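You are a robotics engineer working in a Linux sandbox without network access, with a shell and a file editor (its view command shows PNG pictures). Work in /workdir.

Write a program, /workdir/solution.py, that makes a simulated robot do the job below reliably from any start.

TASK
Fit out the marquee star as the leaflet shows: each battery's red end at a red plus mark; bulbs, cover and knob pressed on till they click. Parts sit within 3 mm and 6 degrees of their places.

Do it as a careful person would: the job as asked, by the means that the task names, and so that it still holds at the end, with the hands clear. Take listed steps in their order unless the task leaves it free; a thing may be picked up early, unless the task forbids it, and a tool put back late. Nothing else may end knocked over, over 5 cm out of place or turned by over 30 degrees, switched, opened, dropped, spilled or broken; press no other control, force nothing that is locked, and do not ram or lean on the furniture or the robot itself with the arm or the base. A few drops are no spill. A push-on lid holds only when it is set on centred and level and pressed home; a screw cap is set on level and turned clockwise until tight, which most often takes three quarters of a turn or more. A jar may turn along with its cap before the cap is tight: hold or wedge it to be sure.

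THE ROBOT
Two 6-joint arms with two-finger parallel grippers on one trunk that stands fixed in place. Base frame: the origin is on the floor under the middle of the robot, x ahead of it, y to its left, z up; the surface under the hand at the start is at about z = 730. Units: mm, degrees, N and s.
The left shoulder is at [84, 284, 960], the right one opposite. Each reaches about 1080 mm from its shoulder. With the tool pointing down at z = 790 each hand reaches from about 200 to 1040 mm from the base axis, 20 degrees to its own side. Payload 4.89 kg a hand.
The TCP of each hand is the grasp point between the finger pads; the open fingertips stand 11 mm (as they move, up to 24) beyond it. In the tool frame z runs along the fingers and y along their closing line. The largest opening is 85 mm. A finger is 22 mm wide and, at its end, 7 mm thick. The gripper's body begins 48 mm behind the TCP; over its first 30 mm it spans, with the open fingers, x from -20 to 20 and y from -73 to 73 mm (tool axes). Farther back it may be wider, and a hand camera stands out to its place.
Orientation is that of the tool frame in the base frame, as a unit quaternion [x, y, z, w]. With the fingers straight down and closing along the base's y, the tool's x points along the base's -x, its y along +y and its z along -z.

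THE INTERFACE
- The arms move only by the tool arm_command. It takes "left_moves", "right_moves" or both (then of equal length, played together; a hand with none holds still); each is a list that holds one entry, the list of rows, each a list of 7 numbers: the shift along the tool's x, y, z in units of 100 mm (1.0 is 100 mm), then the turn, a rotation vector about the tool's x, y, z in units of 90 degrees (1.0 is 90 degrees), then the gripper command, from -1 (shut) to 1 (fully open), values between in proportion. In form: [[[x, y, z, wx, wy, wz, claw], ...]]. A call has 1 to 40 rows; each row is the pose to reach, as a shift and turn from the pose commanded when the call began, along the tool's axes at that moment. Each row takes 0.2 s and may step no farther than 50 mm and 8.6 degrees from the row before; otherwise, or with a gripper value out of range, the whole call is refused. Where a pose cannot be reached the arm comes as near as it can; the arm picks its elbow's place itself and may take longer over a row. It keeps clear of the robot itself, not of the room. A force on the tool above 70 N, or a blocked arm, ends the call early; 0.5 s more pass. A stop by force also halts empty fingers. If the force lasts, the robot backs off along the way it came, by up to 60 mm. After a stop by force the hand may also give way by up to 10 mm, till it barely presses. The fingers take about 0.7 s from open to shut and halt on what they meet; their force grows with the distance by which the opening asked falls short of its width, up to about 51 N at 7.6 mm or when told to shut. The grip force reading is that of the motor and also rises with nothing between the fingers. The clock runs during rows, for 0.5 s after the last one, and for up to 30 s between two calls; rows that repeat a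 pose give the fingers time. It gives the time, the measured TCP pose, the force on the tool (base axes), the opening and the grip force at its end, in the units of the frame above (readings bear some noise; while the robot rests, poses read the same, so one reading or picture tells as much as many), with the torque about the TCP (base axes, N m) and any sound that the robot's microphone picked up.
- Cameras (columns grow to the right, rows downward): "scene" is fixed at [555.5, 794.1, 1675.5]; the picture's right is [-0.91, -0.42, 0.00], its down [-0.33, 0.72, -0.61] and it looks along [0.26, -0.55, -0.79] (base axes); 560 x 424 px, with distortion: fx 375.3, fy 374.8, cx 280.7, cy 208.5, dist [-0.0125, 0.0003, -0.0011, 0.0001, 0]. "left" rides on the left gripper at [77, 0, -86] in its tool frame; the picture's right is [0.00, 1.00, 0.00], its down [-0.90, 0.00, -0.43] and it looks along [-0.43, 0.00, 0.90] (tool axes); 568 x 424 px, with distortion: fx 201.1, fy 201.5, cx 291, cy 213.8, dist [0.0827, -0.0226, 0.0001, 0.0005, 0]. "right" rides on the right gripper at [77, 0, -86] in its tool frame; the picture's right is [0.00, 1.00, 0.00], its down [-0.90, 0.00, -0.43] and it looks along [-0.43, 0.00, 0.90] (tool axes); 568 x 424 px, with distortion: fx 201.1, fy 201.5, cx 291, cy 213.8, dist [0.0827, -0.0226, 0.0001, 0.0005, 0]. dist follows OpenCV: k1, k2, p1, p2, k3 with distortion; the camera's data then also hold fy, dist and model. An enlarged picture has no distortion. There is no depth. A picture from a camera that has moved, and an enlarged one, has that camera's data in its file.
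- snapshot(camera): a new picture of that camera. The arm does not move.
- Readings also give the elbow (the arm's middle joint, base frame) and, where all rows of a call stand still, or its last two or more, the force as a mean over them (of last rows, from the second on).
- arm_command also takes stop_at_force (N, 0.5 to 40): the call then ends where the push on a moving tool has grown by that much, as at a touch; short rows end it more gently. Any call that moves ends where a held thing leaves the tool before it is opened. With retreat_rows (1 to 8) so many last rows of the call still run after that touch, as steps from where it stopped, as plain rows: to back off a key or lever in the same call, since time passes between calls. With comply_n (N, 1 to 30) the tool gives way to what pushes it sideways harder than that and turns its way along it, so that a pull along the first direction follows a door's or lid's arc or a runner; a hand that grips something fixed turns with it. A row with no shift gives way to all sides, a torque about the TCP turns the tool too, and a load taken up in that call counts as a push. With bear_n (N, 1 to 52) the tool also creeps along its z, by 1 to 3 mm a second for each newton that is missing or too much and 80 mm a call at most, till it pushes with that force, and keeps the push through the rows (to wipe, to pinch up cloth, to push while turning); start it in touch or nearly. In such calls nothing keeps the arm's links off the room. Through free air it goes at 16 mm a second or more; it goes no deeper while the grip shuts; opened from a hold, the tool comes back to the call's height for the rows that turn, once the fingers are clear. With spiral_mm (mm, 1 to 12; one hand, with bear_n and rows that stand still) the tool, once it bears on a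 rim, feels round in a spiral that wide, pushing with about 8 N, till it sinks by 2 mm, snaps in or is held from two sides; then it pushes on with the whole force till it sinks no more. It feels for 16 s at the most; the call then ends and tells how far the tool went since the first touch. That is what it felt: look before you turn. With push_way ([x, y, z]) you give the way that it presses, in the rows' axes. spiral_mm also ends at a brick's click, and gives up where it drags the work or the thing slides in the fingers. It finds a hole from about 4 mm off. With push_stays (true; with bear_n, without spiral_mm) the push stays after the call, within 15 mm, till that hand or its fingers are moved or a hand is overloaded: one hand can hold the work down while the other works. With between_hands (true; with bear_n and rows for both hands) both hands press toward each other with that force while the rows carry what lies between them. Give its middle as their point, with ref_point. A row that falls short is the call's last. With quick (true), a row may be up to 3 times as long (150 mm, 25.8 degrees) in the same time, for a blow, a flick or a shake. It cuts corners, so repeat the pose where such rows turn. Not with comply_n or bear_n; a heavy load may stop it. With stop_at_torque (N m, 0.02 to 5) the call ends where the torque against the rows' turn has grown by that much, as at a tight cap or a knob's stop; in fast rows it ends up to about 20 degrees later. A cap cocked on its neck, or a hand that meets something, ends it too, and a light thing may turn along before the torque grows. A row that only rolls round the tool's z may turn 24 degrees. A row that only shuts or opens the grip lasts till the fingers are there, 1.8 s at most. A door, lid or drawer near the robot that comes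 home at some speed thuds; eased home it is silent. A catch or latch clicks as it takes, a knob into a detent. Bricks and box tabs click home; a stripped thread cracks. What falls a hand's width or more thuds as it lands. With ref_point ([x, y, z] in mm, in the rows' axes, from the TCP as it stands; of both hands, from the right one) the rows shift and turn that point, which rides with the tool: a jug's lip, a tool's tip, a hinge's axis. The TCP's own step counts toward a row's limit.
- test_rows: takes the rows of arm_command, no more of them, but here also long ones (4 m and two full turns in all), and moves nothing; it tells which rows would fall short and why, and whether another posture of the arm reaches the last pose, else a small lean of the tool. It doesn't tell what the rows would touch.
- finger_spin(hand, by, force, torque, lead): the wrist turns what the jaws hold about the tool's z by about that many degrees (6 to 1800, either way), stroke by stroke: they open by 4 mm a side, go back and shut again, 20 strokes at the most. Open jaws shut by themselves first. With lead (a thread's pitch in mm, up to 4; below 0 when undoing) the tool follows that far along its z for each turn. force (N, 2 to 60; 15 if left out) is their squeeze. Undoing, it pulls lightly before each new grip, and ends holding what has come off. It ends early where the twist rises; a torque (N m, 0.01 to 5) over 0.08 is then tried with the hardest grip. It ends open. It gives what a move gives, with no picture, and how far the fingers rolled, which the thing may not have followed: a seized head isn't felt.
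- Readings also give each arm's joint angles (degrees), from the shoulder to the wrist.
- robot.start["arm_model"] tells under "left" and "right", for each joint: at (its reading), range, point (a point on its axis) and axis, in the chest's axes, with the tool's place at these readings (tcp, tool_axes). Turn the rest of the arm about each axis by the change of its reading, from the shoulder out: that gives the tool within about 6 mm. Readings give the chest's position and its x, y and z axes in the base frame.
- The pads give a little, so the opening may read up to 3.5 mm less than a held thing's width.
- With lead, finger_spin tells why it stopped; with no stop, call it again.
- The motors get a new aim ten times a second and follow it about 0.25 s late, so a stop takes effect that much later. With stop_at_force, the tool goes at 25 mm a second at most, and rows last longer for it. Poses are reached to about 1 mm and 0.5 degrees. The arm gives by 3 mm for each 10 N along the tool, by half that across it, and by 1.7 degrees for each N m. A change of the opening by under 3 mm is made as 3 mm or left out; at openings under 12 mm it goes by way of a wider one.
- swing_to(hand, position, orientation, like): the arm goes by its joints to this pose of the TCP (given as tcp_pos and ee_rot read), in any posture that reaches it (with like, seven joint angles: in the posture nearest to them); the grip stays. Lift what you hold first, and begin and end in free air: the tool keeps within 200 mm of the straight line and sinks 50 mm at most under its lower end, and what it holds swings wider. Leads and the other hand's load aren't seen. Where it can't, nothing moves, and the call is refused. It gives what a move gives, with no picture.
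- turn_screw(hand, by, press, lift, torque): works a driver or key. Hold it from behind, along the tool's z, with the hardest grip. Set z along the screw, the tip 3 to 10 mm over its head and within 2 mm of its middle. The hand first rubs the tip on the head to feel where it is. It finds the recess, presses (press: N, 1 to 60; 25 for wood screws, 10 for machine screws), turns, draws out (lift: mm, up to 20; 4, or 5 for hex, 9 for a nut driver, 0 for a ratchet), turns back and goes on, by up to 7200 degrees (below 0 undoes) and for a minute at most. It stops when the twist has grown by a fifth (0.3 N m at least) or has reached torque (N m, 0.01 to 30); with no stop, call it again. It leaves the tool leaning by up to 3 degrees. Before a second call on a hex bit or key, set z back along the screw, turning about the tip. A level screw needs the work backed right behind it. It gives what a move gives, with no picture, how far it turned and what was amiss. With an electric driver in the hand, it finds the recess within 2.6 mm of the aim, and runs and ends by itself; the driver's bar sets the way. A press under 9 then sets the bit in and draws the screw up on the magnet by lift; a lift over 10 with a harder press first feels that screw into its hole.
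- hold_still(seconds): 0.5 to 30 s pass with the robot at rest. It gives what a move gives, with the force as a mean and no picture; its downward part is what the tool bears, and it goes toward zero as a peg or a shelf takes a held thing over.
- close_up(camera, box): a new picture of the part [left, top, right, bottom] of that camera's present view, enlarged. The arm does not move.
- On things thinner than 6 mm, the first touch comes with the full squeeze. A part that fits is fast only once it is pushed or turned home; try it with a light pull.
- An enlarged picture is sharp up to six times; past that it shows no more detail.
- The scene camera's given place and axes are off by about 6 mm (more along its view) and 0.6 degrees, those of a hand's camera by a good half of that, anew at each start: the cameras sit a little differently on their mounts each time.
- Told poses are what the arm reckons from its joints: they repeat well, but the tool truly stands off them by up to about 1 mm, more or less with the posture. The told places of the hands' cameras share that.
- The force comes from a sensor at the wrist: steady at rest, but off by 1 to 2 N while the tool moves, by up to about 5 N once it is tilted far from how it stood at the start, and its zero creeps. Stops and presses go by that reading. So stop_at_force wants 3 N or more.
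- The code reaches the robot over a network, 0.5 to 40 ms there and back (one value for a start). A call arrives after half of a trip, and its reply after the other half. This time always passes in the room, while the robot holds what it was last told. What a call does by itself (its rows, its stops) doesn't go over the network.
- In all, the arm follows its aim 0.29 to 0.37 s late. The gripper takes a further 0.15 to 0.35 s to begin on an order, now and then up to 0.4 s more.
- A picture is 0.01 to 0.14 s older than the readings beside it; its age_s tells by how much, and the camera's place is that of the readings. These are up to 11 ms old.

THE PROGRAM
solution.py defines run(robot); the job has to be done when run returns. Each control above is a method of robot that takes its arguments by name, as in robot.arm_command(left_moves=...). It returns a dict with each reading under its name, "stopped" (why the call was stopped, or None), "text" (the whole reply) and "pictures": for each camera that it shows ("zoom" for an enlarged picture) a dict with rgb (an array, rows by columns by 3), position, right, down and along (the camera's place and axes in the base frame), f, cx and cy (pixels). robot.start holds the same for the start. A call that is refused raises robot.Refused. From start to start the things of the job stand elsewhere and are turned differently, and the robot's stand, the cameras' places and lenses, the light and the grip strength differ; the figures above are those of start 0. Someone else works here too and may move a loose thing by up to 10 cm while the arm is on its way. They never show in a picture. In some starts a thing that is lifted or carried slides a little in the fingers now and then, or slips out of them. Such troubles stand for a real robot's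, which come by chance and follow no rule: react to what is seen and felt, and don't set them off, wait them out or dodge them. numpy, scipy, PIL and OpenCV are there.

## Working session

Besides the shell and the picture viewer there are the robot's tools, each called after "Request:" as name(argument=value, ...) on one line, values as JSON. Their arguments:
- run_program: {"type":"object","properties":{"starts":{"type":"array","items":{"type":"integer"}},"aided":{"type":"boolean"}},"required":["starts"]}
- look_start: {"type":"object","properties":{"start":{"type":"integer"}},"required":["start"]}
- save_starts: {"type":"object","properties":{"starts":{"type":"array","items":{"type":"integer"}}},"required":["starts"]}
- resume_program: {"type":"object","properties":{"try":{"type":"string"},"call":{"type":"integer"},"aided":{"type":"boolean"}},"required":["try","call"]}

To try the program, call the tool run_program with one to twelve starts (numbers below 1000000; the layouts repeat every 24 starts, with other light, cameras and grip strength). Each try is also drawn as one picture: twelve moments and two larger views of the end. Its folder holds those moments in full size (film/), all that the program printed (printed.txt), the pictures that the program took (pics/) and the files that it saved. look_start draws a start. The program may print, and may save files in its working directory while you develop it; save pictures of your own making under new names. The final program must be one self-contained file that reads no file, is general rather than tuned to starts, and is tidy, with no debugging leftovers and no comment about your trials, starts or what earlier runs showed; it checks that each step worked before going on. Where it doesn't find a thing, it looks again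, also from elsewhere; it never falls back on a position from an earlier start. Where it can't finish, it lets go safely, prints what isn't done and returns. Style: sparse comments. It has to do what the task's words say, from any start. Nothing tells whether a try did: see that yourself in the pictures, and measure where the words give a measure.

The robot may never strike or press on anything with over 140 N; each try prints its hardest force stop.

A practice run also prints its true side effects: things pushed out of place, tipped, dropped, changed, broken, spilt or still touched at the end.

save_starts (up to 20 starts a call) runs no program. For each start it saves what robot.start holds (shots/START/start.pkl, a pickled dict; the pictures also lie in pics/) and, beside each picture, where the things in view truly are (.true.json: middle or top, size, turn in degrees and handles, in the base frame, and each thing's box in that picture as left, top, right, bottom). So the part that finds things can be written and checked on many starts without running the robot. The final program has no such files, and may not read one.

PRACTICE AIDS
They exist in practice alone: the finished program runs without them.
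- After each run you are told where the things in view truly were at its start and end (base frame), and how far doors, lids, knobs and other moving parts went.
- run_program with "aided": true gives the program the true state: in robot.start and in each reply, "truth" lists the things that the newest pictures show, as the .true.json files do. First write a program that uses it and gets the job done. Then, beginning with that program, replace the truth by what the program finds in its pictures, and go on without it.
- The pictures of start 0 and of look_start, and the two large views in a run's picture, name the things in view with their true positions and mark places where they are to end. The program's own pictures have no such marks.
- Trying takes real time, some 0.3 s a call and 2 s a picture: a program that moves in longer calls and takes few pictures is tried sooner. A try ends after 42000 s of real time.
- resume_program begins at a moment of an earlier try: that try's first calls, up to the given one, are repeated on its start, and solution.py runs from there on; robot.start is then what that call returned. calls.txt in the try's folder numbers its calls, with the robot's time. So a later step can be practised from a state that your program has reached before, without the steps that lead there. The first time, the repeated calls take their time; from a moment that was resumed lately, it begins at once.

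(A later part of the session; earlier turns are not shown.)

```bash
cd /workdir && cp -r src src_044 && (python3 -m pyflakes solution.py 2>&1 | head; grep -n "open(\|pickle\|imwrite\|truth\|TODO\|debug" solution.py | head; sed -n 1,520p solution.py)
```

```text
python3.13: No module named pyflakes
import functools
import itertools
import re

import cv2
import numpy as np
from scipy import ndimage
from scipy.optimize import least_squares
from scipy.spatial.transform import Rotation

X, Y, Z = np.eye(3)
TABLE = 730.0
CAMERA_AT = (77.0, 0.0, -85.7)


class Trouble(Exception):
    """A step did not work."""


class OutOfReach(Trouble):
    pass


class OutOfSight(Trouble):
    pass


class NotFound(Trouble):
    pass


# ---------------------------------------------------------------- geometry

def unit(v):
    return v / np.linalg.norm(v, axis=-1, keepdims=True)


def turn(axis, degrees):
    return Rotation.from_rotvec(np.asarray(axis, float) * degrees, degrees=True).as_matrix()


def heading(degrees):
    return np.array([np.cos(np.radians(degrees)), np.sin(np.radians(degrees)), 0.0])


def bearing(v):
    return np.degrees(np.arctan2(v[1], v[0]))


def angle(a, b):
    return np.degrees(np.arccos(np.clip(unit(a) @ unit(b), -1, 1)))


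def axes_from(z, x):
    """Right-handed axes with this z and an x as near as possible to the given one."""
    z = unit(z)
    y = unit(np.cross(z, x))
    return np.column_stack([np.cross(y, z), y, z])


class Pose:
    def __init__(self, p=(0, 0, 0), R=None):
        self.p = np.array(p, float)
        self.R = np.eye(3) if R is None else np.array(R, float)
        self.x, self.y, self.z = self.R.T

    def __matmul__(self, other):
        return Pose(self(other.p), self.R @ other.R)

    def __call__(self, points):
        return np.asarray(points, float) @ self.R.T + self.p

    def inv(self):
        return Pose(-self.R.T @ self.p, self.R.T)

    def shifted(self, by):
        return Pose(self.p + by, self.R)


class View:
    """A picture, with the place of the camera as told and as corrected by its hand's calibration."""

    def __init__(self, picture, arm):
        self.rgb = np.asarray(picture["rgb"], np.uint8)
        self.shades = self.rgb.astype(np.float32) / 255
        axes = axes_from(np.array(picture["along"]), np.array(picture["right"]))
        self.told = Pose(picture["position"] + arm.bias, axes)
        self.f = np.array([picture["f"], picture.get("fy", picture["f"])])
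        self.c = np.array([picture["cx"], picture["cy"]])
        self.dist = np.array(picture.get("dist", np.zeros(5)), float)
        self.arm, self.opening = arm, arm.opening

    def colours(self):
        return Colours(self)

    @property
    def pose(self):
        return self.told @ self.arm.correction

    @property
    def tool(self):
        return self.told @ self.arm.mount.inv()

    def project(self, points):
        pose = self.pose
        q = (np.asarray(points, float) - pose.p) @ pose.R
        depth = np.maximum(q[..., 2], 1.0)
        x, y = q[..., 0] / depth, q[..., 1] / depth
        if self.dist.any():
            k1, k2, p1, p2, k3 = self.dist
            r2 = np.minimum(x * x + y * y, 3.2)
            k = 1 + r2 * (k1 + r2 * (k2 + r2 * k3))
            x, y = x * k + 2 * p1 * x * y + p2 * (r2 + 2 * x * x), y * k + p1 * (r2 + 2 * y * y) + 2 * p2 * x * y
        return np.stack([x, y], -1) * self.f + self.c

    def rays(self, pixels):
        matrix = np.array([[self.f[0], 0, self.c[0]], [0, self.f[1], self.c[1]], [0, 0, 1]])
        xy = cv2.undistortPoints(np.asarray(pixels, float).reshape(-1, 1, 2), matrix, self.dist).reshape(-1, 2)
        return unit(np.column_stack([xy, np.ones(len(xy))]) @ self.pose.R.T)

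    def on_level(self, pixels, z):
        rays, eye = self.rays(pixels), self.pose.p
        return eye + rays * ((z - eye[2]) / rays[:, 2:])

    def scale_at(self, point):
        """Pixels to the mm."""
        return self.f[0] / max((point - self.pose.p) @ self.pose.z, 20)

    def shows(self, pixels, margin=2):
        size = np.array(self.rgb.shape[1::-1])
        return np.all((pixels >= margin) & (pixels <= size - 1 - margin), -1)


# ---------------------------------------------------------------- the arms

class Arm:
    def __init__(self, robot, side):
        self.robot, self.side = robot, side
        self.bias, self.correction, self.white = np.zeros(3), Pose(), np.ones(3, np.float32)
        self.skew, self.claw, self.clicked = np.zeros(3), 1.0, False
        self.part = self.held = self.width = None
        start = self.read(robot.start)
        self.lens = View(start["pictures"][side], self)
        self.mount = Pose(CAMERA_AT, self.pose.R.T @ self.lens.told.R)
        model = start["arm_model"][side]
        point, across = np.array(model["point"]), np.array(model["axis"][1])
        flat = point - np.outer(point @ across, across)
        self.shoulder = point[0] + start["chest position"]
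        self.upper, self.fore = np.linalg.norm(flat[3] - flat[1]), np.linalg.norm(flat[4] - flat[3])
        self.offset = (point[5] - point[0]) @ across
        to_tcp = np.array(model["tcp"]) - point[5]
        self.link = abs(to_tcp @ model["axis"][5])
        self.hand = abs(to_tcp @ model["axis"][6])

    def read(self, reply):
        self.reply = reply
        axes = Rotation.from_quat(reply[self.side + "_ee_rot"]).as_matrix()
        self.pose = Pose(reply[self.side + "_tcp_pos"] + self.bias + self.skew, axes)
        self.opening = reply[self.side + "_opening"]
        self.clicked |= bool(re.search("heard.*(snap|click)", reply.get("text", "")))
        return reply

    def wrist(self, p, z):
        """The wrist's middle, the normal of the arm's plane and the direction of the last link."""
        middle = p - self.hand * z
        out = middle - self.shoulder
        swing = bearing(out) - np.degrees(np.arcsin(np.clip(self.offset / np.hypot(*out[:2]), -1, 1)))
        across = heading(swing + 90)
        return middle, across, unit(np.cross(z, across))

    def roll(self, pose):
        link = self.wrist(pose.p, pose.z)[2]
        return np.degrees(np.arctan2(np.cross(-link, pose.x) @ pose.z, -link @ pose.x))

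    def rolled(self, p, z, roll):
        return Pose(p, axes_from(z, -self.wrist(p, z)[2]) @ turn(Z, roll))

    def slack(self, pose):
        """By how many mm the arm could stretch further."""
        middle, across, link = self.wrist(pose.p, pose.z)
        return self.upper + self.fore - np.linalg.norm(middle - self.link * link - self.offset * across - self.shoulder)

    def reaches(self, pose):
        return 14 < self.slack(pose) < 520 and abs(self.roll(pose)) < 168

    def between(self, a, b, step=40.0):
        """Poses from a to b on a straight line, with the wrist rolling the way its joint allows."""
        roll_a, roll_b = self.roll(a), self.roll(b)
        n = max(1, int(np.ceil(np.linalg.norm(b.p - a.p) / step)))
        while True:
            way = [self.rolled(a.p + s * (b.p - a.p), unit(a.z + s * (b.z - a.z)), roll_a + s * (roll_b - roll_a))
                   for s in np.arange(1, n + 1) / n]
            worst = max(np.degrees(Rotation.from_matrix(u.R.T @ v.R).magnitude()) for u, v in zip([a] + way, way))
            if worst < 8.2:
                return way
            n = max(n + 1, int(np.ceil(n * worst / 8.0)))

    def command(self, poses, **options):
        back = self.pose.inv()
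        rows = []
        for pose in poses:
            step = back @ pose
            rows.append([*map(float, step.p / 100), *map(float, Rotation.from_matrix(step.R).as_rotvec(degrees=True) / 90), self.claw])
        return self.read(self.robot.arm_command(**{self.side + "_moves": [rows]}, **options))

    def go(self, *goals, step=40.0, rest=1, **options):
        """Moves through the goals; tells whether the arm got there without a stop."""
        way = []
        for goal in goals:
            way += self.between(way[-1] if way else self.pose, goal, step)
        way += [way[-1]] * rest
        while way:
            n = 1
            while n < min(40, len(way)) and Rotation.from_matrix(self.pose.R.T @ way[n].R).magnitude() < 2.6:
                n += 1
            if self.command(way[:n], **options)["stopped"]:
                return False
            way = way[n:]
        return True

    def move(self, *goals, **options):
        if not self.go(*goals, **options):
            raise Trouble(self.reply["stopped"])
        self.check_free()

    def check_free(self):
        if "leant on" in self.reply["text"]:
            raise Trouble("the arm touched something")

    def rise(self, mm):
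        self.go(self.pose.shifted(mm * Z), step=10, rest=0)

    def bear(self, force, poses):
        self.command(poses, bear_n=force, push_way=list(map(float, -Z @ self.pose.R)))

    def holds(self):
        return self.part is not None and self.opening > self.width - 5

    def set_opening(self, mm):
        self.claw = float(np.clip(mm / 42.5 - 1, -1, 1))

    def grip(self, mm):
        self.set_opening(mm)
        self.command([self.pose] * 3)

    def viewed(self, picture):
        """Takes in a picture, and brings the readings of the tool in line with the camera's place."""
        view = View(picture, self)
        view.skew = self.skew = self.skew + view.tool.p - self.pose.p
        self.read(self.reply)
        return view

    def fit_mount(self, views):
        """Takes the part of the skew that turns with the tool into the camera's place on the hand."""
        rows = [np.hstack([view.tool.R, np.eye(3)]) for view in views] + [np.diag([0.1, 0.1, 0.1, 0.3, 0.3, 1.5])]
        skews = [view.skew for view in views] + [np.zeros(6)]
        self.mount = self.mount.shifted(np.linalg.lstsq(np.vstack(rows), np.concatenate(skews), rcond=None)[0][:3])

    def snapshot(self):
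        return self.viewed(self.robot.snapshot(camera=self.side)["pictures"][self.side])

    def close_up(self, point, radius):
        """An enlarged picture of the ball of this radius about the point."""
        self.lens.told = self.pose @ self.mount
        pixels = self.lens.project(point + radius * BALL)
        size = np.array(self.lens.rgb.shape[1::-1])
        half = size / 2 * np.clip(np.max(np.ptp(pixels, axis=0) / size), 1 / 6, 0.95)
        middle = np.clip((pixels.min(0) + pixels.max(0)) / 2, half, size - half)
        box = [int(round(v)) for v in (*(middle - half), *(middle + half))]
        return self.viewed(self.robot.close_up(camera=self.side, box=box)["pictures"]["zoom"])

    def aimed(self, point, distance, R, off=0.0):
        """The tool pose with axes R whose camera has the point that far ahead, off degrees above its middle."""
        ahead = self.mount.R @ turn(X, off) @ Z
        return Pose(point - R @ (self.mount.p + distance * ahead), R)


BALL = unit(np.array([v for v in itertools.product((-1.0, 0.0, 1.0), repeat=3) if any(v)]))


def leaning(way, tilt):
    """Tool axes pointing down and by tilt degrees toward the bearing way, the camera on the side away from it."""
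    return turn(Z, way) @ turn(Y, 180 - tilt)


# ---------------------------------------------------------------- shapes and their outlines

def box(xs, ys, zs):
    return np.array(list(itertools.product(xs, ys, zs)), float)


def lathe(profile, n=28):
    """Points of a body turned about z; the profile lists (radius, z)."""
    a = np.arange(n) * 2 * np.pi / n
    return np.concatenate([np.column_stack([r * np.cos(a), r * np.sin(a), np.full(n, z)]) for r, z in profile])


def fingertip(opening):
    """How far the fingertips stand beyond the TCP."""
    return np.sqrt(57.15 ** 2 - (opening / 2 - 5.1) ** 2) - 32.4


def finger_bodies(opening):
    tip, y = fingertip(opening), opening / 2
    bodies = [box((-21, 21), (-30, 30), (-60, -47))]
    for s in (1, -1):
        bodies += [box((-12, 12), (s * (y - 1), s * (y + 9)), (tip - 38, tip + 1)),
                   box((-9, 9), (s * y, s * (y + 15)), (tip - 38, tip - 5)),
                   np.vstack([box((-16, 16), (s * y, s * (y + 32)), (tip - 38,)), box((-21, 21), (s * 6, s * 72), (-75,))])]
    return bodies


def silhouette(view, bodies, grow=0):
    mask = np.zeros(view.rgb.shape[:2], np.uint8)
    for body in bodies:
        hull = cv2.convexHull(np.clip(view.project(body), -20000, 20000).round().astype(np.int32))
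        cv2.fillConvexPoly(mask, hull, 1)
    return cv2.dilate(mask, np.ones((2 * grow + 1,) * 2, np.uint8)) > 0


def behind_fingers(view, grow=2):
    return silhouette(view, [view.tool(body) for body in finger_bodies(view.opening)], grow)


class Outline:
    """The outline of a convex body in a picture whose likeness is high inside the body and low around it."""

    def __init__(self, view, likeness, body, hidden=None, beside=(), least=0.12, seen=None):
        self.view, self.likeness, self.body = view, likeness, body
        self.hidden = behind_fingers(view) if hidden is None else hidden
        self.beside, self.least, self.seen = beside, least, seen

    def match(self, bodies, reach):
        """Looks for the edge within reach mm of where the bodies put it."""
        view, points = self.view, bodies[self.body]
        pixels = view.project(points)
        self.scale = view.scale_at(points.mean(0))
        hull = cv2.convexHull(pixels.astype(np.float32), returnPoints=False).ravel()
        sides = pixels[np.roll(hull, -1)] - pixels[hull]
        lengths = np.linalg.norm(sides, axis=1) + 1e-9
        ends = np.cumsum(lengths)
        n = int(np.clip(ends[-1] / max(2.5, 1.2 * self.scale), 12, 120))
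        along = (np.arange(n) + 0.5) * ends[-1] / n
        k = np.searchsorted(ends, along)
        self.i, self.j, self.s = hull[k], np.roll(hull, -1)[k], 1 - (ends[k] - along)[:, None] / lengths[k, None]
        normal = sides[k, ::-1] * [1, -1] / lengths[k, None]
        spots = self.spots(bodies)
        at = view.project(spots)
        width = int(np.ceil(max(reach * self.scale, 2.0))) + 4
        offsets = np.arange(-width, width + 0.1, 0.5)
        lines = (at[:, None] + offsets[:, None] * normal[:, None]).astype(np.float32)
        likeness, rgb = (cv2.remap(image, lines, None, cv2.INTER_LINEAR, borderMode=cv2.BORDER_REPLICATE)
                         for image in (self.likeness, view.shades))
        drop = -12 * ndimage.gaussian_filter1d(likeness, 4.5, axis=1, order=1, mode="nearest")
        contrast = 5 * np.linalg.norm(ndimage.gaussian_filter1d(rgb, 1.6, axis=1, order=1, mode="nearest"), axis=2)
        peak = contrast >= ndimage.maximum_filter1d(contrast, 3, axis=1)
        score = np.clip(drop, 0, 0.6) * np.sqrt(np.minimum(contrast, 0.3)) * peak * (1 - 0.6 * (offsets / width) ** 2)
        best, rows = 8 + np.argmax(score[:, 8:-8], axis=1), np.arange(n)
        a, b, c = (contrast[rows, best + d] for d in (-1, 0, 1))
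        shift = offsets[best] + 0.5 * np.clip((a - c) / np.minimum(2 * (a - 2 * b + c), -1e-6), -1, 1)
        edge = at + shift[:, None] * normal
        hidden = self.hidden | silhouette(view, [bodies[m] for m in self.beside], 2) if self.beside else self.hidden
        free = view.shows(at) & view.shows(edge)
        for uv in (at, edge):
            uv = np.clip(uv.round().astype(int), 0, np.array(hidden.shape[::-1]) - 1)
            free &= ~hidden[uv[:, 1], uv[:, 0]]
        if self.seen:
            free &= self.seen(spots, view.pose.p)
        good = free & peak[rows, best] & (b > 0.04) & (drop[rows, best] > self.least)
        self.sought = int(free.sum())
        self.i, self.j, self.s, self.normal, self.edge = self.i[good], self.j[good], self.s[good], normal[good], edge[good]

    def spots(self, bodies):
        points = bodies[self.body]
        return points[self.i] * (1 - self.s) + points[self.j] * self.s

    def misfit(self, bodies):
        return np.sum((self.view.project(self.spots(bodies)) - self.edge) * self.normal, 1) / self.scale


def fit_outlines(outlines, bodies_at, spread, reaches=(4, 2, 1), extra=None, start=None):
    """Finds the numbers x, each within about its spread of zero, for which bodies_at(x) fits the outlines."""
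    spread = np.array(spread, float)
    x = np.zeros(len(spread)) if start is None else np.array(start, float)
    for reach in reaches:
        bodies = bodies_at(x)
        for outline in outlines:
            outline.match(bodies, reach)
        matched = [outline for outline in outlines if len(outline.i)]
        soft = max(0.25, reach / 4)

        def residuals(x):
            bodies = bodies_at(x)
            r = np.concatenate([outline.misfit(bodies) for outline in matched] + [[]])
            return np.concatenate([np.sign(r) * soft * np.sqrt(np.log1p((r / soft) ** 2)), x / spread, extra(x) if extra else []])

        x = least_squares(residuals, x, method="lm", max_nfev=12 * (len(x) + 1), xtol=1e-4, ftol=1e-4).x
    bodies = bodies_at(x)
    for outline in outlines:
        outline.agreed = int(np.sum(np.abs(outline.misfit(bodies)) < max(0.7, 0.8 / outline.scale)))
    return x


def agreement(outlines):
    """The share of the visible outline that lies on an edge."""
    return sum(o.agreed for o in outlines) / max(sum(o.sought for o in outlines), 10)


def is_certain(outlines):
    return agreement(outlines) > 0.58 and sum(o.agreed for o in outlines) > 40


def nudged(pose, x):
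    """The pose shifted by x[:3] mm and turned about its origin by x[3:6] degrees."""
    return Pose(pose.p + x[:3], Rotation.from_rotvec(x[3:6], degrees=True).as_matrix() @ pose.R)


# ---------------------------------------------------------------- the star
# Its frame stands on the table under the middle socket, with x toward the tip opposite the base.

SOCKET_TOP, RIM_TOP, BASE_TOP, BAY_TOP = 21.0, 26.0, 21.8, 28.3
SOCKETS = np.array([[0.0, 0, 0]] + [r * heading(72 * k) for r in (50, 100) for k in range(5)])
SOCKET = lathe([(9.4, 11.8), (9.4, SOCKET_TOP)], 24)
BAY_AT, SHAFT_AT = np.array([-140.0, 35, 0]), np.array([-140.0, -55, 0])
BAY = box((-22, 22), (-31, 31), (BASE_TOP, BAY_TOP)) + BAY_AT
BASE = box((-170, -110), (-100, 100), (0, BASE_TOP))


def star_polygon(tip, notch):
    return np.array([(notch if k % 2 else tip) * heading(36 * k) for k in range(10)])


def over_rim(spots, eye, star):
    """Which spots inside the star are not hidden by its rim."""
    spots, eye = star.inv()(spots), star.inv()(eye)
    crossing = spots + (eye - spots) * ((RIM_TOP - spots[:, 2:]) / (eye[2] - spots[:, 2:]))
    inner = star_polygon(137, 66.5)[:, :2].astype(np.float32)
    return np.array([cv2.pointPolygonTest(inner, (float(x), float(y)), False) > 0 for x, y, _ in crossing], bool)


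class Plan:
    """A map of the table seen from above: rows run along x, columns along y."""

    def __init__(self, xs, ys, cell):
        self.cell, self.corner = cell, np.array([xs[0], ys[0]], float)
        x, y = np.meshgrid(np.arange(*xs, cell), np.arange(*ys, cell), indexing="ij")
        self.xy = np.stack([x, y], -1).astype(float)
        self.shape = x.shape

    def index(self, points):
        ij = np.round((np.asarray(points)[..., :2] - self.corner) / self.cell).astype(int)
        return np.clip(ij[..., 0], 0, self.shape[0] - 1), np.clip(ij[..., 1], 0, self.shape[1] - 1)

    def polygon(self, points, convex=True):
        corners = np.round((np.asarray(points)[:, 1::-1] - self.corner[::-1]) / self.cell * 8).astype(np.int32)
        mask = np.zeros(self.shape, np.uint8)
        cv2.fillPoly(mask, [cv2.convexHull(corners) if convex else corners], 1, shift=3)
        return mask > 0

    def seen(self, view, z, image=None):
        """The picture laid on the level z, and where it shows that level."""
        points = np.dstack([self.xy, np.full(self.shape, z)])
        pixels = view.project(points).astype(np.float32)
        u, v = pixels[..., 0], pixels[..., 1]
        valid = view.shows(pixels) & (unit(points - view.pose.p) @ view.pose.z > 0.5)
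        valid &= cv2.remap(behind_fingers(view, 5).astype(np.uint8), u, v, cv2.INTER_NEAREST) == 0
        return cv2.remap(view.rgb if image is None else image, u, v, cv2.INTER_LINEAR), valid


def star_template(yaw):
    plan, pose = Plan((-200, 201), (-200, 201), 4), Pose(R=turn(Z, yaw))
    pale = plan.polygon(pose(star_polygon(125, 62)), False) | plan.polygon(pose(BASE))
    around = ndimage.binary_dilation(pale, iterations=6) & ~ndimage.binary_dilation(pale, iterations=1)
    dark = plan.polygon(pose(BAY))
    for at in SOCKETS:
        dark |= plan.polygon(pose(SOCKET + at))
    pale &= ~dark
    return (pale / pale.sum() - 0.5 * dark / dark.sum() - 0.5 * around / around.sum()).astype(np.float32)


def spot_star(view, yaws):
    """The star's rough pose by its pale face and base."""
    plan = Plan((450, 1300), (-550, 750), 4)
    rgb, valid = plan.seen(view, TABLE + 15)
    if valid.sum() < 3000:
        return None
    low = rgb.min(2).astype(np.float32)
    pale = np.where(valid, np.clip(low / np.percentile(low[valid], 97), 0.45, 0.8) - 0.6, -0.05).astype(np.float32) / 0.35
    best = (0.2, None)
    for yaw in yaws:
        _, score, _, (j, i) = cv2.minMaxLoc(cv2.filter2D(pale, -1, star_template(yaw), borderType=cv2.BORDER_CONSTANT))
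        if score > best[0]:
            best = (score, Pose([*plan.xy[i, j], TABLE], turn(Z, yaw)))
    return best[1]


def darkness(view):
    value = view.rgb.max(2).astype(np.float32)
    return 1 - value / np.percentile(value, 85)


def star_bodies(star):
    return [star(SOCKET + at) for at in SOCKETS] + [star(BAY)]


def star_outlines(view, star, filled=(), covered=False):
    """Outlines of the empty sockets and of the open battery bay."""
    dark, hidden = darkness(view), behind_fingers(view, 4)
    outlines = [Outline(view, dark, k, hidden, seen=lambda spots, eye: over_rim(spots, eye, star))
                for k in range(len(SOCKETS)) if k not in filled and view.shows(view.project(star(SOCKETS[k] + 15 * Z)))]
    return outlines + ([] if covered else [Outline(view, dark, len(SOCKETS), hidden)])


def slid(star, x):
    return Pose(star.p + x[:3], turn(Z, x[3]) @ star.R)


def calibrate(arm, views, star):
    """Fits the mount of the arm's camera and the star's pose to views from all round; gives the star, or None."""
```

```bash
cd /workdir && sed -n 520,1080p solution.py
```

```text
    """Fits the mount of the arm's camera and the star's pose to views from all round; gives the star, or None."""
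    groups = [star_outlines(view, star) for view in views]

    def bodies_at(x):
        arm.correction = nudged(Pose(), x[4:])
        return star_bodies(slid(star, x))

    x = fit_outlines(sum(groups, []), bodies_at, [20, 20, 3, 5, 4, 4, 4, 0.5, 0.5, 0.5], (9, 6, 3, 1.5, 1))
    if len(groups) > 2 and min(map(agreement, groups)) > 0.6:
        return slid(star, x)
    arm.correction = Pose()


def white_of(views, star):
    """The colour cast of a camera, from the star's white base."""
    spots = star(box((-160, -140, -125), (-35, -25, -15, 80), (BASE_TOP,)))
    shades = []
    for view in views:
        pixels = view.project(spots)
        u, v = pixels[view.shows(pixels)].round().astype(int).T
        rgb = cv2.blur(view.rgb, (5, 5))[v, u].astype(np.float32)
        rgb = rgb[(rgb.max(1) < 250) & (rgb.min(1) > 100)]
        shades += list(rgb / rgb.mean(1, keepdims=True))
    return np.median(shades, 0) if shades else np.ones(3, np.float32)


# ---------------------------------------------------------------- colours

def chroma(rgb):
    share = np.asarray(rgb, np.float32)
    share = share / (share.sum(-1, keepdims=True) + 12)
    red, green, blue = np.moveaxis(share, -1, 0)
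    return (red - green) * 0.707 + 1j * (red + green - 2 * blue) * 0.408


WOOD, MAT = chroma((177, 149, 112)), chroma((97, 82, 77))
# Each paint with its range of tones, in degrees round from the wood's tone.
PAINTS = {"yellow": ((205, 178, 67), 12, 50), "green": ((82, 158, 89), 60, 132), "teal": ((72, 166, 170), 134, 167),
          "blue": ((71, 126, 202), 168, 198), "purple": ((113, 81, 154), 200, 250), "pink": ((228, 140, 177), 252, 305),
          "red": ((184, 60, 57), 306, 331), "orange": ((213, 121, 69), 332, 351)}


class Colours:
    def __init__(self, view):
        rgb = cv2.GaussianBlur(view.rgb.astype(np.float32), (0, 0), 0.6) / view.arm.white
        self.chroma, self.value = chroma(rgb), rgb.mean(2)
        self.metal = (np.clip(1.1 - np.abs(self.chroma / WOOD), 0, 1) * np.clip(self.value / 130, 0, 1)).astype(np.float32)
        self.free = ~behind_fingers(view, 3)
        tone = np.degrees(np.angle(self.chroma / WOOD - 0.5)) % 360
        self.masks, self.gleam = {}, disc(round(view.f[0] / 90))
        for paint, (_, low, high) in PAINTS.items():
            mask = (tone >= low - 1) & (tone < high + 1) & (self.strength(paint) > 0.45) & (self.value > 22) & self.free
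            self.masks[paint] = cv2.morphologyEx(mask.astype(np.uint8), cv2.MORPH_OPEN, np.ones((3, 3), np.uint8)) > 0

    def strength(self, paint):
        full = chroma(PAINTS[paint][0])
        ground = WOOD * np.clip((full / WOOD).real, 0, 1)
        return ((self.chroma - ground) / (full - ground)).real

    def likeness(self, paints):
        maps = []
        for paint in paints:
            aside = np.abs(((self.chroma - WOOD / 2) / (chroma(PAINTS[paint][0]) - WOOD / 2)).imag)
            maps.append(np.clip(self.strength(paint) - 1.5 * np.maximum(aside - 0.25, 0), -0.3, 1))
        return np.max(maps, 0).astype(np.float32)

    def mask(self, paints):
        """Where these paints are, with the gaps filled that gleams and stems leave in them."""
        mask = np.any([self.masks[paint] for paint in paints], 0).astype(np.uint8)
        mask = cv2.morphologyEx(mask, cv2.MORPH_CLOSE, self.gleam)
        hulls = np.zeros_like(mask)
        for contour in cv2.findContours(mask, cv2.RETR_EXTERNAL, cv2.CHAIN_APPROX_SIMPLE)[0]:
            hull = cv2.convexHull(contour)
            if cv2.contourArea(contour) > 0.35 * cv2.contourArea(hull):
                cv2.fillConvexPoly(hulls, hull, 1)
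        mask |= hulls & (self.metal > 0.5)
        return ndimage.binary_fill_holes(cv2.morphologyEx(mask, cv2.MORPH_CLOSE, self.gleam))

    def grounds(self):
        """Where the picture shows wood (1) or a dark mat (2)."""
        tint = cv2.blur(np.dstack([self.chroma.real, self.chroma.imag]), (3, 3)) @ np.array([1, 1j]) / WOOD
        wood = (np.abs(np.angle(tint, deg=True)) < 11) & (np.abs(tint) > 0.55) & (np.abs(tint) < 1.5) & self.free
        bright = np.percentile(self.value[wood], 70) if wood.sum() > 500 else 170
        mat = (np.abs(tint - MAT / WOOD) < 0.33) & (self.value < 0.76 * bright) & (self.value > 0.2 * bright)
        return np.where(mat, 2, wood).astype(np.uint8)


# ---------------------------------------------------------------- the parts
# A part's z is its axis: from a bulb's stem to its dome, from the knob's hole to its top, toward a battery's red end.

class Kind:
    def __init__(self, name, body, thickness, stem=()):
        self.name, self.body, self.thickness = name, body, thickness
        self.pieces = [body] + list(stem)
        self.solid = np.vstack(self.pieces)
        self.middle = (body.min(0) + body.max(0)) / 2


def rounded_box(half_x, half_y, height, r):
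    ball = lathe([(r * np.cos(a), r * np.sin(a)) for a in np.radians([-75, -30, 0, 30, 75])], 8)
    return (box((r - half_x, half_x - r), (r - half_y, half_y - r), (r - 0.3, height - r))[:, None] + ball).reshape(-1, 3)


BULB = Kind("bulb", lathe([(13, 0), (13.85, 1), (13.85, 16.5), (12.7, 20.3), (9.9, 23.6), (5.5, 26), (1, 27)]), (9.5, 19),
            [lathe([(5.5, 0), (5.5, -8), (3.3, -11)], 16)])
KNOB = Kind("knob", lathe([(11, 0), (11, 16.1), (9.5, 18)]), (6, 16))
BATTERY = Kind("battery", lathe([(5.5, -24.7), (7, -23.2), (7, 23.2), (5.5, 24.7)], 20), (4, 9.4))
COVER = Kind("cover", rounded_box(34.5, 25.6, 19.3, 3), (12, 40))
SORTS = [(BULB, (paint,)) for paint in ("yellow", "red", "blue", "orange", "purple", "green")] + [
    (BATTERY, ("blue", "red")), (KNOB, ("pink",)), (COVER, ("teal",))]


class Part:
    """A loose part: first only spotted, with a pose once it has been fitted to close views."""

    def __init__(self, sort, at, rating=0.0):
        self.sort, (self.kind, self.paints) = sort, sort
        self.at, self.rating, self.pose = np.array(at, float), rating, None
        self.failures = self.presses = 0
        self.blocked, self.rests, self.drags = [], [], []

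    def put(self, pose):
        self.pose, self.at = pose, pose(self.kind.middle)


def spots_of(view, sort):
    """The middles (pixels) of the patches that are as thick as a part of this sort, each with its thickness."""
    kind, paints = sort
    mask = view.colours.mask(paints[:1])
    labels, _ = ndimage.label(mask)
    inside = cv2.distanceTransform(mask.astype(np.uint8), cv2.DIST_L2, 5)
    found = []
    for label, window in enumerate(ndimage.find_objects(labels), 1):
        v, u = np.nonzero(labels[window] == label)
        pixels = np.column_stack([u + window[1].start, v + window[0].start])
        if len(pixels) < 20 or view.rays(pixels[:1])[0, 2] > -0.3:
            continue
        scale = view.scale_at(view.on_level(pixels.mean(0), TABLE + 20)[0])
        radius = (inside[pixels[:, 1], pixels[:, 0]] + 0.3) / scale
        span = 17.5 if kind is BULB else 60
        left = np.ones(len(pixels), bool)
        while left.any():
            k = np.argmax(radius * left)
            if not kind.thickness[0] <= radius[k] <= kind.thickness[1]:
                break
            distance = np.linalg.norm(pixels - pixels[k], axis=1) / scale
            found.append((pixels[distance < span].mean(0), radius[k]))
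            left &= distance > 1.25 * span
    return found


def painted_at(view, sort, at):
    """Whether the view has the sort's paint about this point; None if it does not show the point."""
    ball = at + 16 * BALL
    near = silhouette(view, [ball])
    if (at - view.pose.p) @ view.pose.z < 40 or not view.shows(view.project(ball)).all() or not view.colours.free[near].all():
        return None
    return bool(view.colours.mask(sort[1][:1])[near].mean() > 0.03)


def meeting(views, pixels):
    """The point nearest to the rays through these pixels, and by how much they miss it."""
    rays = [view.rays(uv)[0] for view, uv in zip(views, pixels)]
    across = [np.eye(3) - np.outer(ray, ray) for ray in rays]
    point = np.linalg.lstsq(sum(across), sum(a @ view.pose.p for a, view in zip(across, views)), rcond=None)[0]
    return point, max(np.linalg.norm(a @ (point - view.pose.p)) for a, view in zip(across, views))


def overlap(view, mask, body):
    """How well the body's silhouette covers the mask about it, from 0 to 1."""
    pixels = view.project(body)
    pad = 7 * view.scale_at(body.mean(0))
    (u0, v0), (u1, v1) = np.clip([pixels.min(0) - pad, pixels.max(0) + pad], 0, mask.shape[::-1]).astype(int)
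    if min(u1 - u0, v1 - v0) < 3:
        return 0.0
    hull = cv2.convexHull(np.clip(pixels - (u0, v0), -9999, 9999).round().astype(np.int32))
    zones = cv2.polylines(np.zeros((v1 - v0, u1 - u0), np.uint8), [hull], True, 1, int(2 * pad) + 1)
    cv2.fillConvexPoly(zones, hull, 2)
    drawn, seen = (zones == 2) & view.colours.free[v0:v1, u0:u1], (zones > 0) & mask[v0:v1, u0:u1]
    return np.sum(drawn & seen) / max(np.sum(drawn | seen), 1)


def part_outline(view, sort, body=0, **options):
    others = view.colours.mask([paint for paint in PAINTS if paint not in sort[1] + ("yellow", "orange")])
    hidden = ~view.colours.free | (cv2.morphologyEx(others.astype(np.uint8), cv2.MORPH_OPEN, np.ones((9, 9), np.uint8)) > 0)
    return Outline(view, view.colours.likeness(sort[1]), body, hidden, **options)


def refine(views, sort, pose, spread, reaches=(3, 1.5, 1)):
    """The pose fitted to the part's outline in the views, and the agreement."""
    kind = sort[0]
    outlines = [part_outline(view, sort, beside=range(1, len(kind.pieces))) for view in views]
    stems = [Outline(view, view.colours.metal, 1, beside=(0,)) for view in views if kind is BULB]
    about, back = pose @ Pose(kind.middle), Pose(-kind.middle)
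    x = fit_outlines(outlines + stems, lambda x: list(map(nudged(about, x) @ back, kind.pieces)), spread, reaches)
    return nudged(about, x) @ back, agreement(outlines)


def attitudes(kind):
    if kind is COVER:
        return [turn(Z, yaw) @ lean for yaw in range(0, 180, 10) for lean in (np.eye(3), turn(X, 90), turn(Y, 90))]
    rings = [(0, 360), (30, 45), (60, 30), (90, 15), (120, 30), (150, 45), (180, 360)]
    return [turn(Z, yaw) @ turn(Y, tilt) for tilt, step in rings for yaw in range(0, 360, step)]


def stem_shown(view, paint, pose):
    """From 1 where the view has metal in the place of the bulb's stem, by 0 where that is hidden, to -1 where it has paint."""
    body, stem = (silhouette(view, [pose(piece)]) for piece in BULB.pieces)
    bare = stem & (~body | ((view.pose.p - pose.p) @ pose.z < 0))
    return np.sum(view.colours.metal[bare] - view.colours.masks[paint][bare]) / max(stem.sum(), 1)


def measure(views, sort, at):
    """The pose of the part that is seen at this point, or None if no such part fits there."""
    kind, paints = sort
    patch = np.array([0, 0, -6.5]) if kind is BATTERY else kind.middle - (kind is BULB) * Z
    masks = [view.colours.mask(paints) for view in views]

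    def cover(pose):
        return np.mean([overlap(view, mask, pose(kind.body)) for view, mask in zip(views, masks)])

    def fitted(guess):
        pose, agreed = refine(views, sort, guess, [8, 8, 8, 30, 30, 30], (4, 3, 1.5, 1))
        covered = cover(pose)
        stem = np.mean([stem_shown(view, paints[0], pose) for view in views]) if kind is BULB else 0
        likely = agreed > 0.5 and covered > 0.6 and pose(kind.solid)[:, 2].min() > TABLE - 4
        return likely * (agreed + covered + stem / 2), pose

    tried, fits = [], []
    for guess in sorted((Pose(at - R @ patch, R) for R in attitudes(kind)), key=cover, reverse=True):
        if len(tried) < (12 if kind is BULB else 4) and all(angle(guess.z, other.z) > 40 for other in tried):
            tried.append(guess)
            fits.append(fitted(guess))
            if len(tried) > 2 and max(score for score, _ in fits) > 2.05:
                break
    fits.sort(key=lambda fit: -fit[0])
    flipped = [fitted(pose @ Pose(19 * Z, turn(X, 180))) for _, pose in fits[:2] if kind is BULB]
    score, pose = max(fits + flipped, key=lambda fit: fit[0])
    return levelled(kind, pose) if score else None


def levelled(kind, pose):
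    """A round part that seems to lie nearly level does lie level."""
    if kind is COVER or abs(pose.z[2]) > 0.07:
        return pose
    R = axes_from(pose.z * (1, 1, 0), pose.x)
    return Pose(pose(kind.middle) - R @ kind.middle, R)


def parts_in(views):
    """The parts that both close views show."""
    parts = []
    for sort in SORTS:
        first, second = (spots_of(view, sort) for view in views[:2])
        for spot, _ in first:
            pairs = [meeting(views[:2], (spot, other)) for other, _ in second]
            pairs = [(miss, at) for at, miss in pairs if miss < 6 and TABLE - 5 < at[2] < TABLE + 55]
            if pairs:
                parts.append(Part(sort, min(pairs, key=lambda pair: pair[0])[1]))
    return parts


def hole_shown(view, pose):
    """Whether the knob's end that faces the camera has the hole, and which end that is (-1 for the pose's bottom)."""
    facing = unit(view.pose.p - pose(KNOB.middle)) @ pose.z
    if abs(facing) < 0.45:
        return None, 0
    end = 18.0 if facing > 0 else 0.0
    value = cv2.blur(view.colours.value, (3, 3))
    middle, ring = (cv2.remap(value, view.project(pose(lathe([(r, end) for r in radii], 16)))[None].astype(np.float32), None,
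                              cv2.INTER_LINEAR) for radii in ((1, 2, 3, 4), (7,)))
    return np.percentile(middle, 10) < 0.9 * np.percentile(ring, 30), np.sign(facing)


# ---------------------------------------------------------------- the table and what stands on it

BOARD_TOP, RACK_TOP, CLUTTER_TOP, TALL = 9.0, 20.0, 14.0, 900.0
BOARD = box((-138, 138), (-133, 133), (0,))
MARGINS = (0, 2, 4, 6, 10, 16)


def disc(radius):
    return cv2.getStructuringElement(cv2.MORPH_ELLIPSE, (2 * radius + 1,) * 2)


def grown(mask, cells):
    change = cv2.dilate if cells > 0 else cv2.erode
    return change(mask.astype(np.uint8), disc(abs(cells))) > 0


def patches(mask, least):
    labels, _ = ndimage.label(mask)
    sizes = np.bincount(labels.ravel())
    return [labels == k for k in np.argsort(-sizes) if k and sizes[k] >= least]


class Desk(Plan):
    def __init__(self):
        super().__init__((200, 1450), (-900, 1000), 2)
        self.top = self.boards = self.racks = self.bare = self.clutter = np.zeros(self.shape, bool)
        self.fixed = np.zeros(self.shape, np.float32)

    def oblong(self, mask):
        (x, y), size, yaw = cv2.minAreaRect(self.xy[mask].astype(np.float32))
        return self.polygon(cv2.boxPoints(((x, y), size, yaw)))

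    def board_over(self, mask):
        """The area of a board that is laid so as to cover the most of the mask."""
        stencil, fits = Plan((-200, 201), (-200, 201), self.cell), []
        for yaw in range(-20, 21):
            kernel = stencil.polygon(BOARD @ turn(Z, yaw).T).astype(np.float32)
            _, score, _, (j, i) = cv2.minMaxLoc(cv2.filter2D(mask.astype(np.float32), -1, kernel, borderType=cv2.BORDER_CONSTANT))
            fits.append((score, i, j, yaw))
        _, i, j, yaw = max(fits)
        return self.polygon(Pose([*self.xy[i, j], 0], turn(Z, yaw))(BOARD))

    def star_area(self, star):
        return self.polygon(star(star_polygon(146, 71)), False) | self.polygon(star(BASE))

    def learn(self, views, star):
        """Finds the table top, the boards with their racks, and what stands high."""
        wood, mat, rack, beside_rack, pale = np.zeros((5, *self.shape), bool)
        for view in views:
            grounds = view.colours.grounds()
            ground, valid = self.seen(view, TABLE, grounds)
            wood |= valid & (ground == 1)
            white = (np.abs(view.colours.chroma) < 0.04) & (view.colours.value > 90)
            pale |= valid & (self.seen(view, TABLE, white.astype(np.uint8))[0] > 0)
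            ground, valid = self.seen(view, TABLE + BOARD_TOP, grounds)
            mat |= valid & (ground == 2)
            ground, valid = self.seen(view, TABLE + RACK_TOP, grounds)
            rack |= valid & (ground == 1)
            beside_rack |= valid & (ground == 2)
        own = self.star_area(star)
        level = grown(grown(grown(grown(wood | mat | own, 2), -2), -8), 8)
        top = next((patch for patch in patches(level, 20000) if patch[self.index(star.p)]), None)
        if top is None:
            raise Trouble("the table top was not seen")
        x, y = self.xy[..., 0], self.xy[..., 1]
        front = np.median(x[top.argmax(0), 0][top.any(0)])
        near = top[(x[:, 0] > front + 20) & (x[:, 0] < front + 260)]
        right, left = np.median(y[0, near.argmax(1)]), np.median(y[0, ::-1][near[:, ::-1].argmax(1)])
        self.top = (x > front) & (y > right) & (y < left) & (x < x[top].max())
        self.boards = np.zeros(self.shape, bool)
        matted = grown(grown(mat & self.top & (x < front + 400) & ~grown(own, 4), -3), 3)
        for patch in patches(matted, 5000):
            self.boards |= grown(self.board_over(matted & grown(patch, 30)), 1)
        self.racks = np.zeros(self.shape, bool)
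        for patch in patches(grown(grown(rack & ~beside_rack & ~mat & grown(self.boards, -2), -2), 2), 150):
            self.racks |= self.oblong(patch)
        self.racks &= ~grown(beside_rack, -1)
        self.bare = self.top & np.where(self.boards, mat, wood)
        behind = self.top & (x > star.p[0] + 100) & ~grown(own | self.boards, 6)
        self.clutter = behind & grown(grown(~self.bare, -1), 1) & (x > front + 440)
        for patch in patches(grown(grown(grown(grown(pale & ~wood & behind, 2), -2), -6), 6), 2500):
            slope = np.cumsum(np.maximum.accumulate(grown(patch, 3), 0), 0) * self.cell * 1.2
            self.fixed = np.maximum(self.fixed, np.where(slope > 0, slope + 6, 0).astype(np.float32))
            self.top = self.top & (slope == 0)
        # The room round the table: wall and shelf, the chair's back, and the bag on the chair with its handles.
        self.fixed[(x < front - 190) & (y > left - 285)] = 90
        self.fixed[(x < front - 300) & (y > left - 230)] = 250
        self.fixed[(x > front + 680) | (x > front + 350) & (y < right - 12) | (x < front - 60) & (y > left + 5)] = TALL

    def revise(self, views):
        """Close views show the racks more exactly."""
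        seen = [self.seen(view, TABLE + RACK_TOP, view.colours.grounds()) for view in views]
        wood = np.all([valid & (ground == 1) for ground, valid in seen], 0) & grown(self.boards, -4)
        mat = np.any([valid & (ground == 2) for ground, valid in seen], 0)
        self.racks = (self.racks | grown(grown(wood, -3), 3)) & ~grown(grown(mat, -1), 1)

    def explain(self, point):
        """What looked like clutter about this point is a part."""
        self.clutter = self.clutter & (np.linalg.norm(self.xy - point[:2], axis=2) > 42)

    def on_brink(self, point):
        """Whether the point lies about over a board's edge."""
        around = self.boards[self.index(point + 9 * BALL)]
        return bool(around.any() and not around.all())

    def ground(self, point):
        return TABLE + BOARD_TOP * self.boards[self.index(point)]

    def relief(self, star, bodies):
        """The heights of everything, with the star and these convex bodies."""
        height = np.max([self.fixed, RACK_TOP * self.racks, BOARD_TOP * self.boards, CLUTTER_TOP * self.clutter], 0).astype(np.float32)
        rim = self.polygon(star(star_polygon(146, 71)), False)
        height[rim] = RIM_TOP
        height[self.polygon(star(star_polygon(135, 65.5)), False)] = 12
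        height += TABLE
        shaft = lathe([(3, BASE_TOP), (3, 34)], 8) + SHAFT_AT
        for body in [star(BASE), star(shaft)] + star_bodies(star) + list(bodies):
            levels = np.linspace(body[:, 2].mean(), body[:, 2].max(), 4)
            for low, high in zip([0, *levels[1:3]], levels[1:]):
                area = self.polygon(body[body[:, 2] >= low])
                height[area] = np.maximum(height[area], high)
        return Relief(self, height)


class Relief:
    def __init__(self, plan, height):
        self.plan = plan
        self.heights = np.stack([cv2.dilate(height, disc(margin // plan.cell)) for margin in MARGINS])

    def gaps(self, points):
        i, j = self.plan.index(points)
        return points[:, 2] - self.heights[:, i, j]

    def room(self, points):
        """About how many mm of room the points have; a gap from above counts for more, as heights are known well."""
        return np.minimum(np.array(MARGINS)[:, None] + 1.0, 2.5 * self.gaps(points)).max(0).min()

    def lift(self, points):
        """By how much the points have to rise to pass well over everything."""
        return max(0.0, 14 - self.gaps(points)[-1].min(), TABLE + 57 - points[:, 2].min())


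@functools.lru_cache(None)
def hand_points(opening):
    """Points on the gripper and its camera, in the tool's frame."""
    tip, y = fingertip(opening), opening / 2
    back = tip - np.arange(3, 40, 4.0)
    finger = np.vstack([box(np.linspace(-11, 11, 7), (y + 0.5, y + 3.5, y + 7), (tip,)),
                        box((-11, 11), (y + 0.5, y + 3.5, y + 7), back),
                        box((-7.5, -2.5, 2.5, 7.5), (y + 10, y + 13), back[1:] + 1),
                        box((-15, 0, 15), y + np.arange(0, 16, 5), (tip - 38, tip - 50)),
                        box((-12, 0, 12), y + np.arange(20, 34, 6), (tip - 44, tip - 54)),
                        box((-21, 21), np.linspace(6, y + 14, 6), (tip - 62, -60, -80)),
                        box((-15, 15), (y + 38, 70), (-55, -80))])
    camera = np.vstack([box((x,), (-19, -6, 6, 19), (z,)) for x, z in ((62, -89), (76, -83), (91, -77), (97, -92), (103, -106))])
    return np.vstack([finger, finger * (1, -1, 1), camera, lathe([(54, z) for z in (-77, -90, -108, -130, -160, -195)], 30)])


def arm_points(arm, pose, opening):
    middle, across, link = arm.wrist(pose.p, pose.z)
    joint = middle - arm.link * link
    forearm = joint - arm.offset * across
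    span = forearm - arm.shoulder
    bend = np.arccos(np.clip((span @ span + arm.fore ** 2 - arm.upper ** 2) / (2 * arm.fore * np.linalg.norm(span)), -1, 1))
    to_elbow = -arm.fore * turn(across, np.degrees(bend)) @ unit(span)
    joints = np.array([middle, joint, (joint + forearm) / 2, *(forearm + s * to_elbow for s in (0, 0.2, 0.45, 0.7, 1))])
    housing = np.linspace(joint, forearm - 0.03 * to_elbow, 4)[:, None] + lathe([(12, -74), (28, -69), (43, -59), (54, -44)], 12)
    return np.vstack([pose(hand_points(round(opening))), *(joints[:, None] + 58 * BALL), *housing])


# ---------------------------------------------------------------- seats and grips

# As on the leaflet: the middle, then each ring anticlockwise from the tip opposite the base.
BULB_PAINTS = ("yellow",) + 2 * ("red", "blue", "orange", "purple", "green")
SLOT_X = 11.5
GAP = 4.5
# How far above its seat a part is clear of it, and how far above it the part is let go.
ENTRY = {BULB: 12.5, BATTERY: 10.5, KNOB: 15.5, COVER: 10.5}
STANDOFF = {BULB: 2.8, BATTERY: 3.4, KNOB: 4.5, COVER: 3.2}
# Where round its seat a part is tried in turn: along the pads, and across them.
CROSS = np.array([(0, 0), (1, 0), (-1, 0), (0, 1), (0, -1)])
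SEARCH = {BULB: np.vstack([3 * CROSS, [(5.5, 0), (-5.5, 0)]]), KNOB: 2 * CROSS, BATTERY: [(x, 0) for x in (0, 1.2, -1.2, 2.4, -2.4)],
          COVER: (0.6, 0) + 0.7 * np.vstack([CROSS, [(1, 1), (1, -1), (-1, 1), (-1, -1)], 2 * CROSS[1:]])}
# The tilts at which a part may be let go on the table, each with the one at which it comes to rest.
STANCES = {BULB: [(90, 90), (65, 90), (108, 90)], KNOB: [(0, 0), (90, 90), (108, 90)], BATTERY: [(90, 90)], COVER: [(0, 0)]}


class Seat:
    def __init__(self, name, sort, pose, socket=None):
        self.name, self.sort, self.kind, self.pose, self.socket = name, sort, sort[0], pose, socket
        self.tried = self.done = False


def leaflet_steps(plus_sides):
    """The seats in the star's frame, step by step."""
    bulbs = [Seat(f"{place} {paint} bulb", (BULB, (paint,)), Pose(at + (SOCKET_TOP + 2) * Z), k) for k, (at, paint, place) in
             enumerate(zip(SOCKETS, BULB_PAINTS, ["middle"] + ["inner"] * 5 + ["outer"] * 5))]
    batteries = [Seat(f"{place} battery", (BATTERY, ("blue", "red")),
                      Pose(BAY_AT + (x, -0.5 * side, BASE_TOP + 7), axes_from(side * Y, -Z)))
                 for place, x, side in zip(("far", "near"), (SLOT_X, -SLOT_X), plus_sides)]
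    knob = Seat("knob", (KNOB, ("pink",)), Pose(SHAFT_AT + BASE_TOP * Z))
    cover = Seat("cover", (COVER, ("teal",)), Pose(BAY_AT + BASE_TOP * Z, turn(Z, 90)))
    return [bulbs[:1], bulbs[1:6], bulbs[6:], batteries, [knob, cover]]


def plus_sides(views, star):
    """Toward which side of the star the red plus mark lies in the far and in the near slot."""
    def redness(x, y):
        spots = star(box((x - 3, x + 3), (y - 3, y + 3), (BASE_TOP,)) + BAY_AT)
        pixels = [(view, view.project(spots).round().astype(int)) for view in views]
        return sum(view.colours.strength("red")[uv[:, 1], uv[:, 0]].mean() for view, uv in pixels if view.shows(uv).all())
    return [1 if redness(x, 19) > redness(x, -19) else -1 for x in (SLOT_X, -SLOT_X)]


class Grip:
    """The tool's pose in a part's frame: tilted from the part's axis, with the fingertips depth mm past a point on it."""

    def __init__(self, width, height, tilt, depth, roll=0, cost=0.0, spin=0):
        R = leaning(spin, tilt) @ turn(Z, roll)
        self.tool = Pose(height * Z - (fingertip(width) - depth) * R[:, 2], R)
        self.width, self.span, self.cost = width, width, cost


def seating_grips(kind):
    """Grips in which a part can go into its seat."""
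    if kind is BATTERY:
        return [Grip(14, 0, tilt, 2.6 - abs(tilt - 90) / 12, roll, abs(tilt - 90) / 4) for tilt in (90, 78, 102) for roll in (0, 180)]
    if kind is COVER:
        return [Grip(width, 10, tilt, 3 - tilt / 8, cost=cost + tilt / 8, spin=spin)
                for width, spin, cost in ((51, 0, 0), (69, 90, 1.5)) for tilt in (0, 15)]
    if kind is KNOB:
        return [Grip(22, 11, 35, 5), Grip(22, 11, 25, 5, cost=0.5), Grip(22, 5, 35, -1, cost=0.7)]
    return [Grip(27.5, 11, 35, 5), Grip(27.5, 11, 25, 5, cost=0.5)]


def moving_grips(kind):
    """Grips in which a part can be laid down elsewhere."""
    if kind not in (BULB, KNOB):
        return seating_grips(kind)
    width, low, deep = (27.5, 8, 4) if kind is BULB else (22, 12, -1)
    across = [Grip(width, 9, tilt, depth - abs(tilt - 90) / 15, roll, (5.5 - depth) / 3 + abs(tilt - 90) / 50)
              for tilt in (90, 70, 110, 55, 125) for depth in (5.5, 3) for roll in (0, 180)]
    from_top = [Grip(width, 11, tilt, 5, cost=0.5) for tilt in (0, 20, 35)[kind is BULB:]]
    from_below = [Grip(width, low, tilt, deep, roll, cost) for tilt, cost in ((145, 1), (160, 2.5)) for roll in (0, 180)]
    ends = kind.solid[:, 2]
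    by_ends = [Grip(np.ptp(ends), (ends.min() + ends.max()) / 2, 90, depth, roll, cost)
               for depth, cost in ((6, 1.5), (3.5, 2.5)) for roll in (90, 270)]
    return across + from_top + from_below + by_ends


def alike(kind, pose, step=12):
    """The poses in which a part looks the same."""
    if kind is COVER:
        return [pose, pose @ Pose(R=turn(Z, 180))]
    level = Pose(pose.p, axes_from(pose.z, -Z if abs(pose.z[2]) < 0.99 else X))
    return [level @ Pose(R=turn(Z, spin)) for spin in range(0, 360, step)]


def posture_cost(arm, pose):
    """Grows toward the ends of the arm's reach; None beyond them or with the fingers too flat."""
    if pose.z[2] > -0.4 or abs(pose.y[2]) > 0.45 or not arm.reaches(pose):
        return None
    sideways = abs(pose.z @ arm.wrist(pose.p, pose.z)[1])
    return (4 * abs(pose.y[2]) + max(0, 50 - arm.slack(pose)) / 30 + max(0, abs(arm.roll(pose)) - 120) / 60
            + 15 * max(0, sideways - 0.8))


def best_pose(arm, poses, opening, relief, enough=7):
    """The pose with the most room and the easiest posture: (cost, room, pose), or None."""
    best = None
    for pose in poses:
        cost = posture_cost(arm, pose)
        if cost is not None and (best is None or cost - enough < best[0]):
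            room = relief.room(arm_points(arm, pose, opening))
            cost -= min(room, enough) + min(room, 17) / 20
            if best is None or cost < best[0]:
                best = (cost, room, pose)
    return best


def seat_poses(seat, star):
    pose = star @ seat.pose
    return [pose] if seat.kind is BATTERY else alike(seat.kind, pose)


def seating(arm, seat, star, tool, width, relief):
    """The best tool pose for setting in a part that is held with the tool so placed in its frame."""
```

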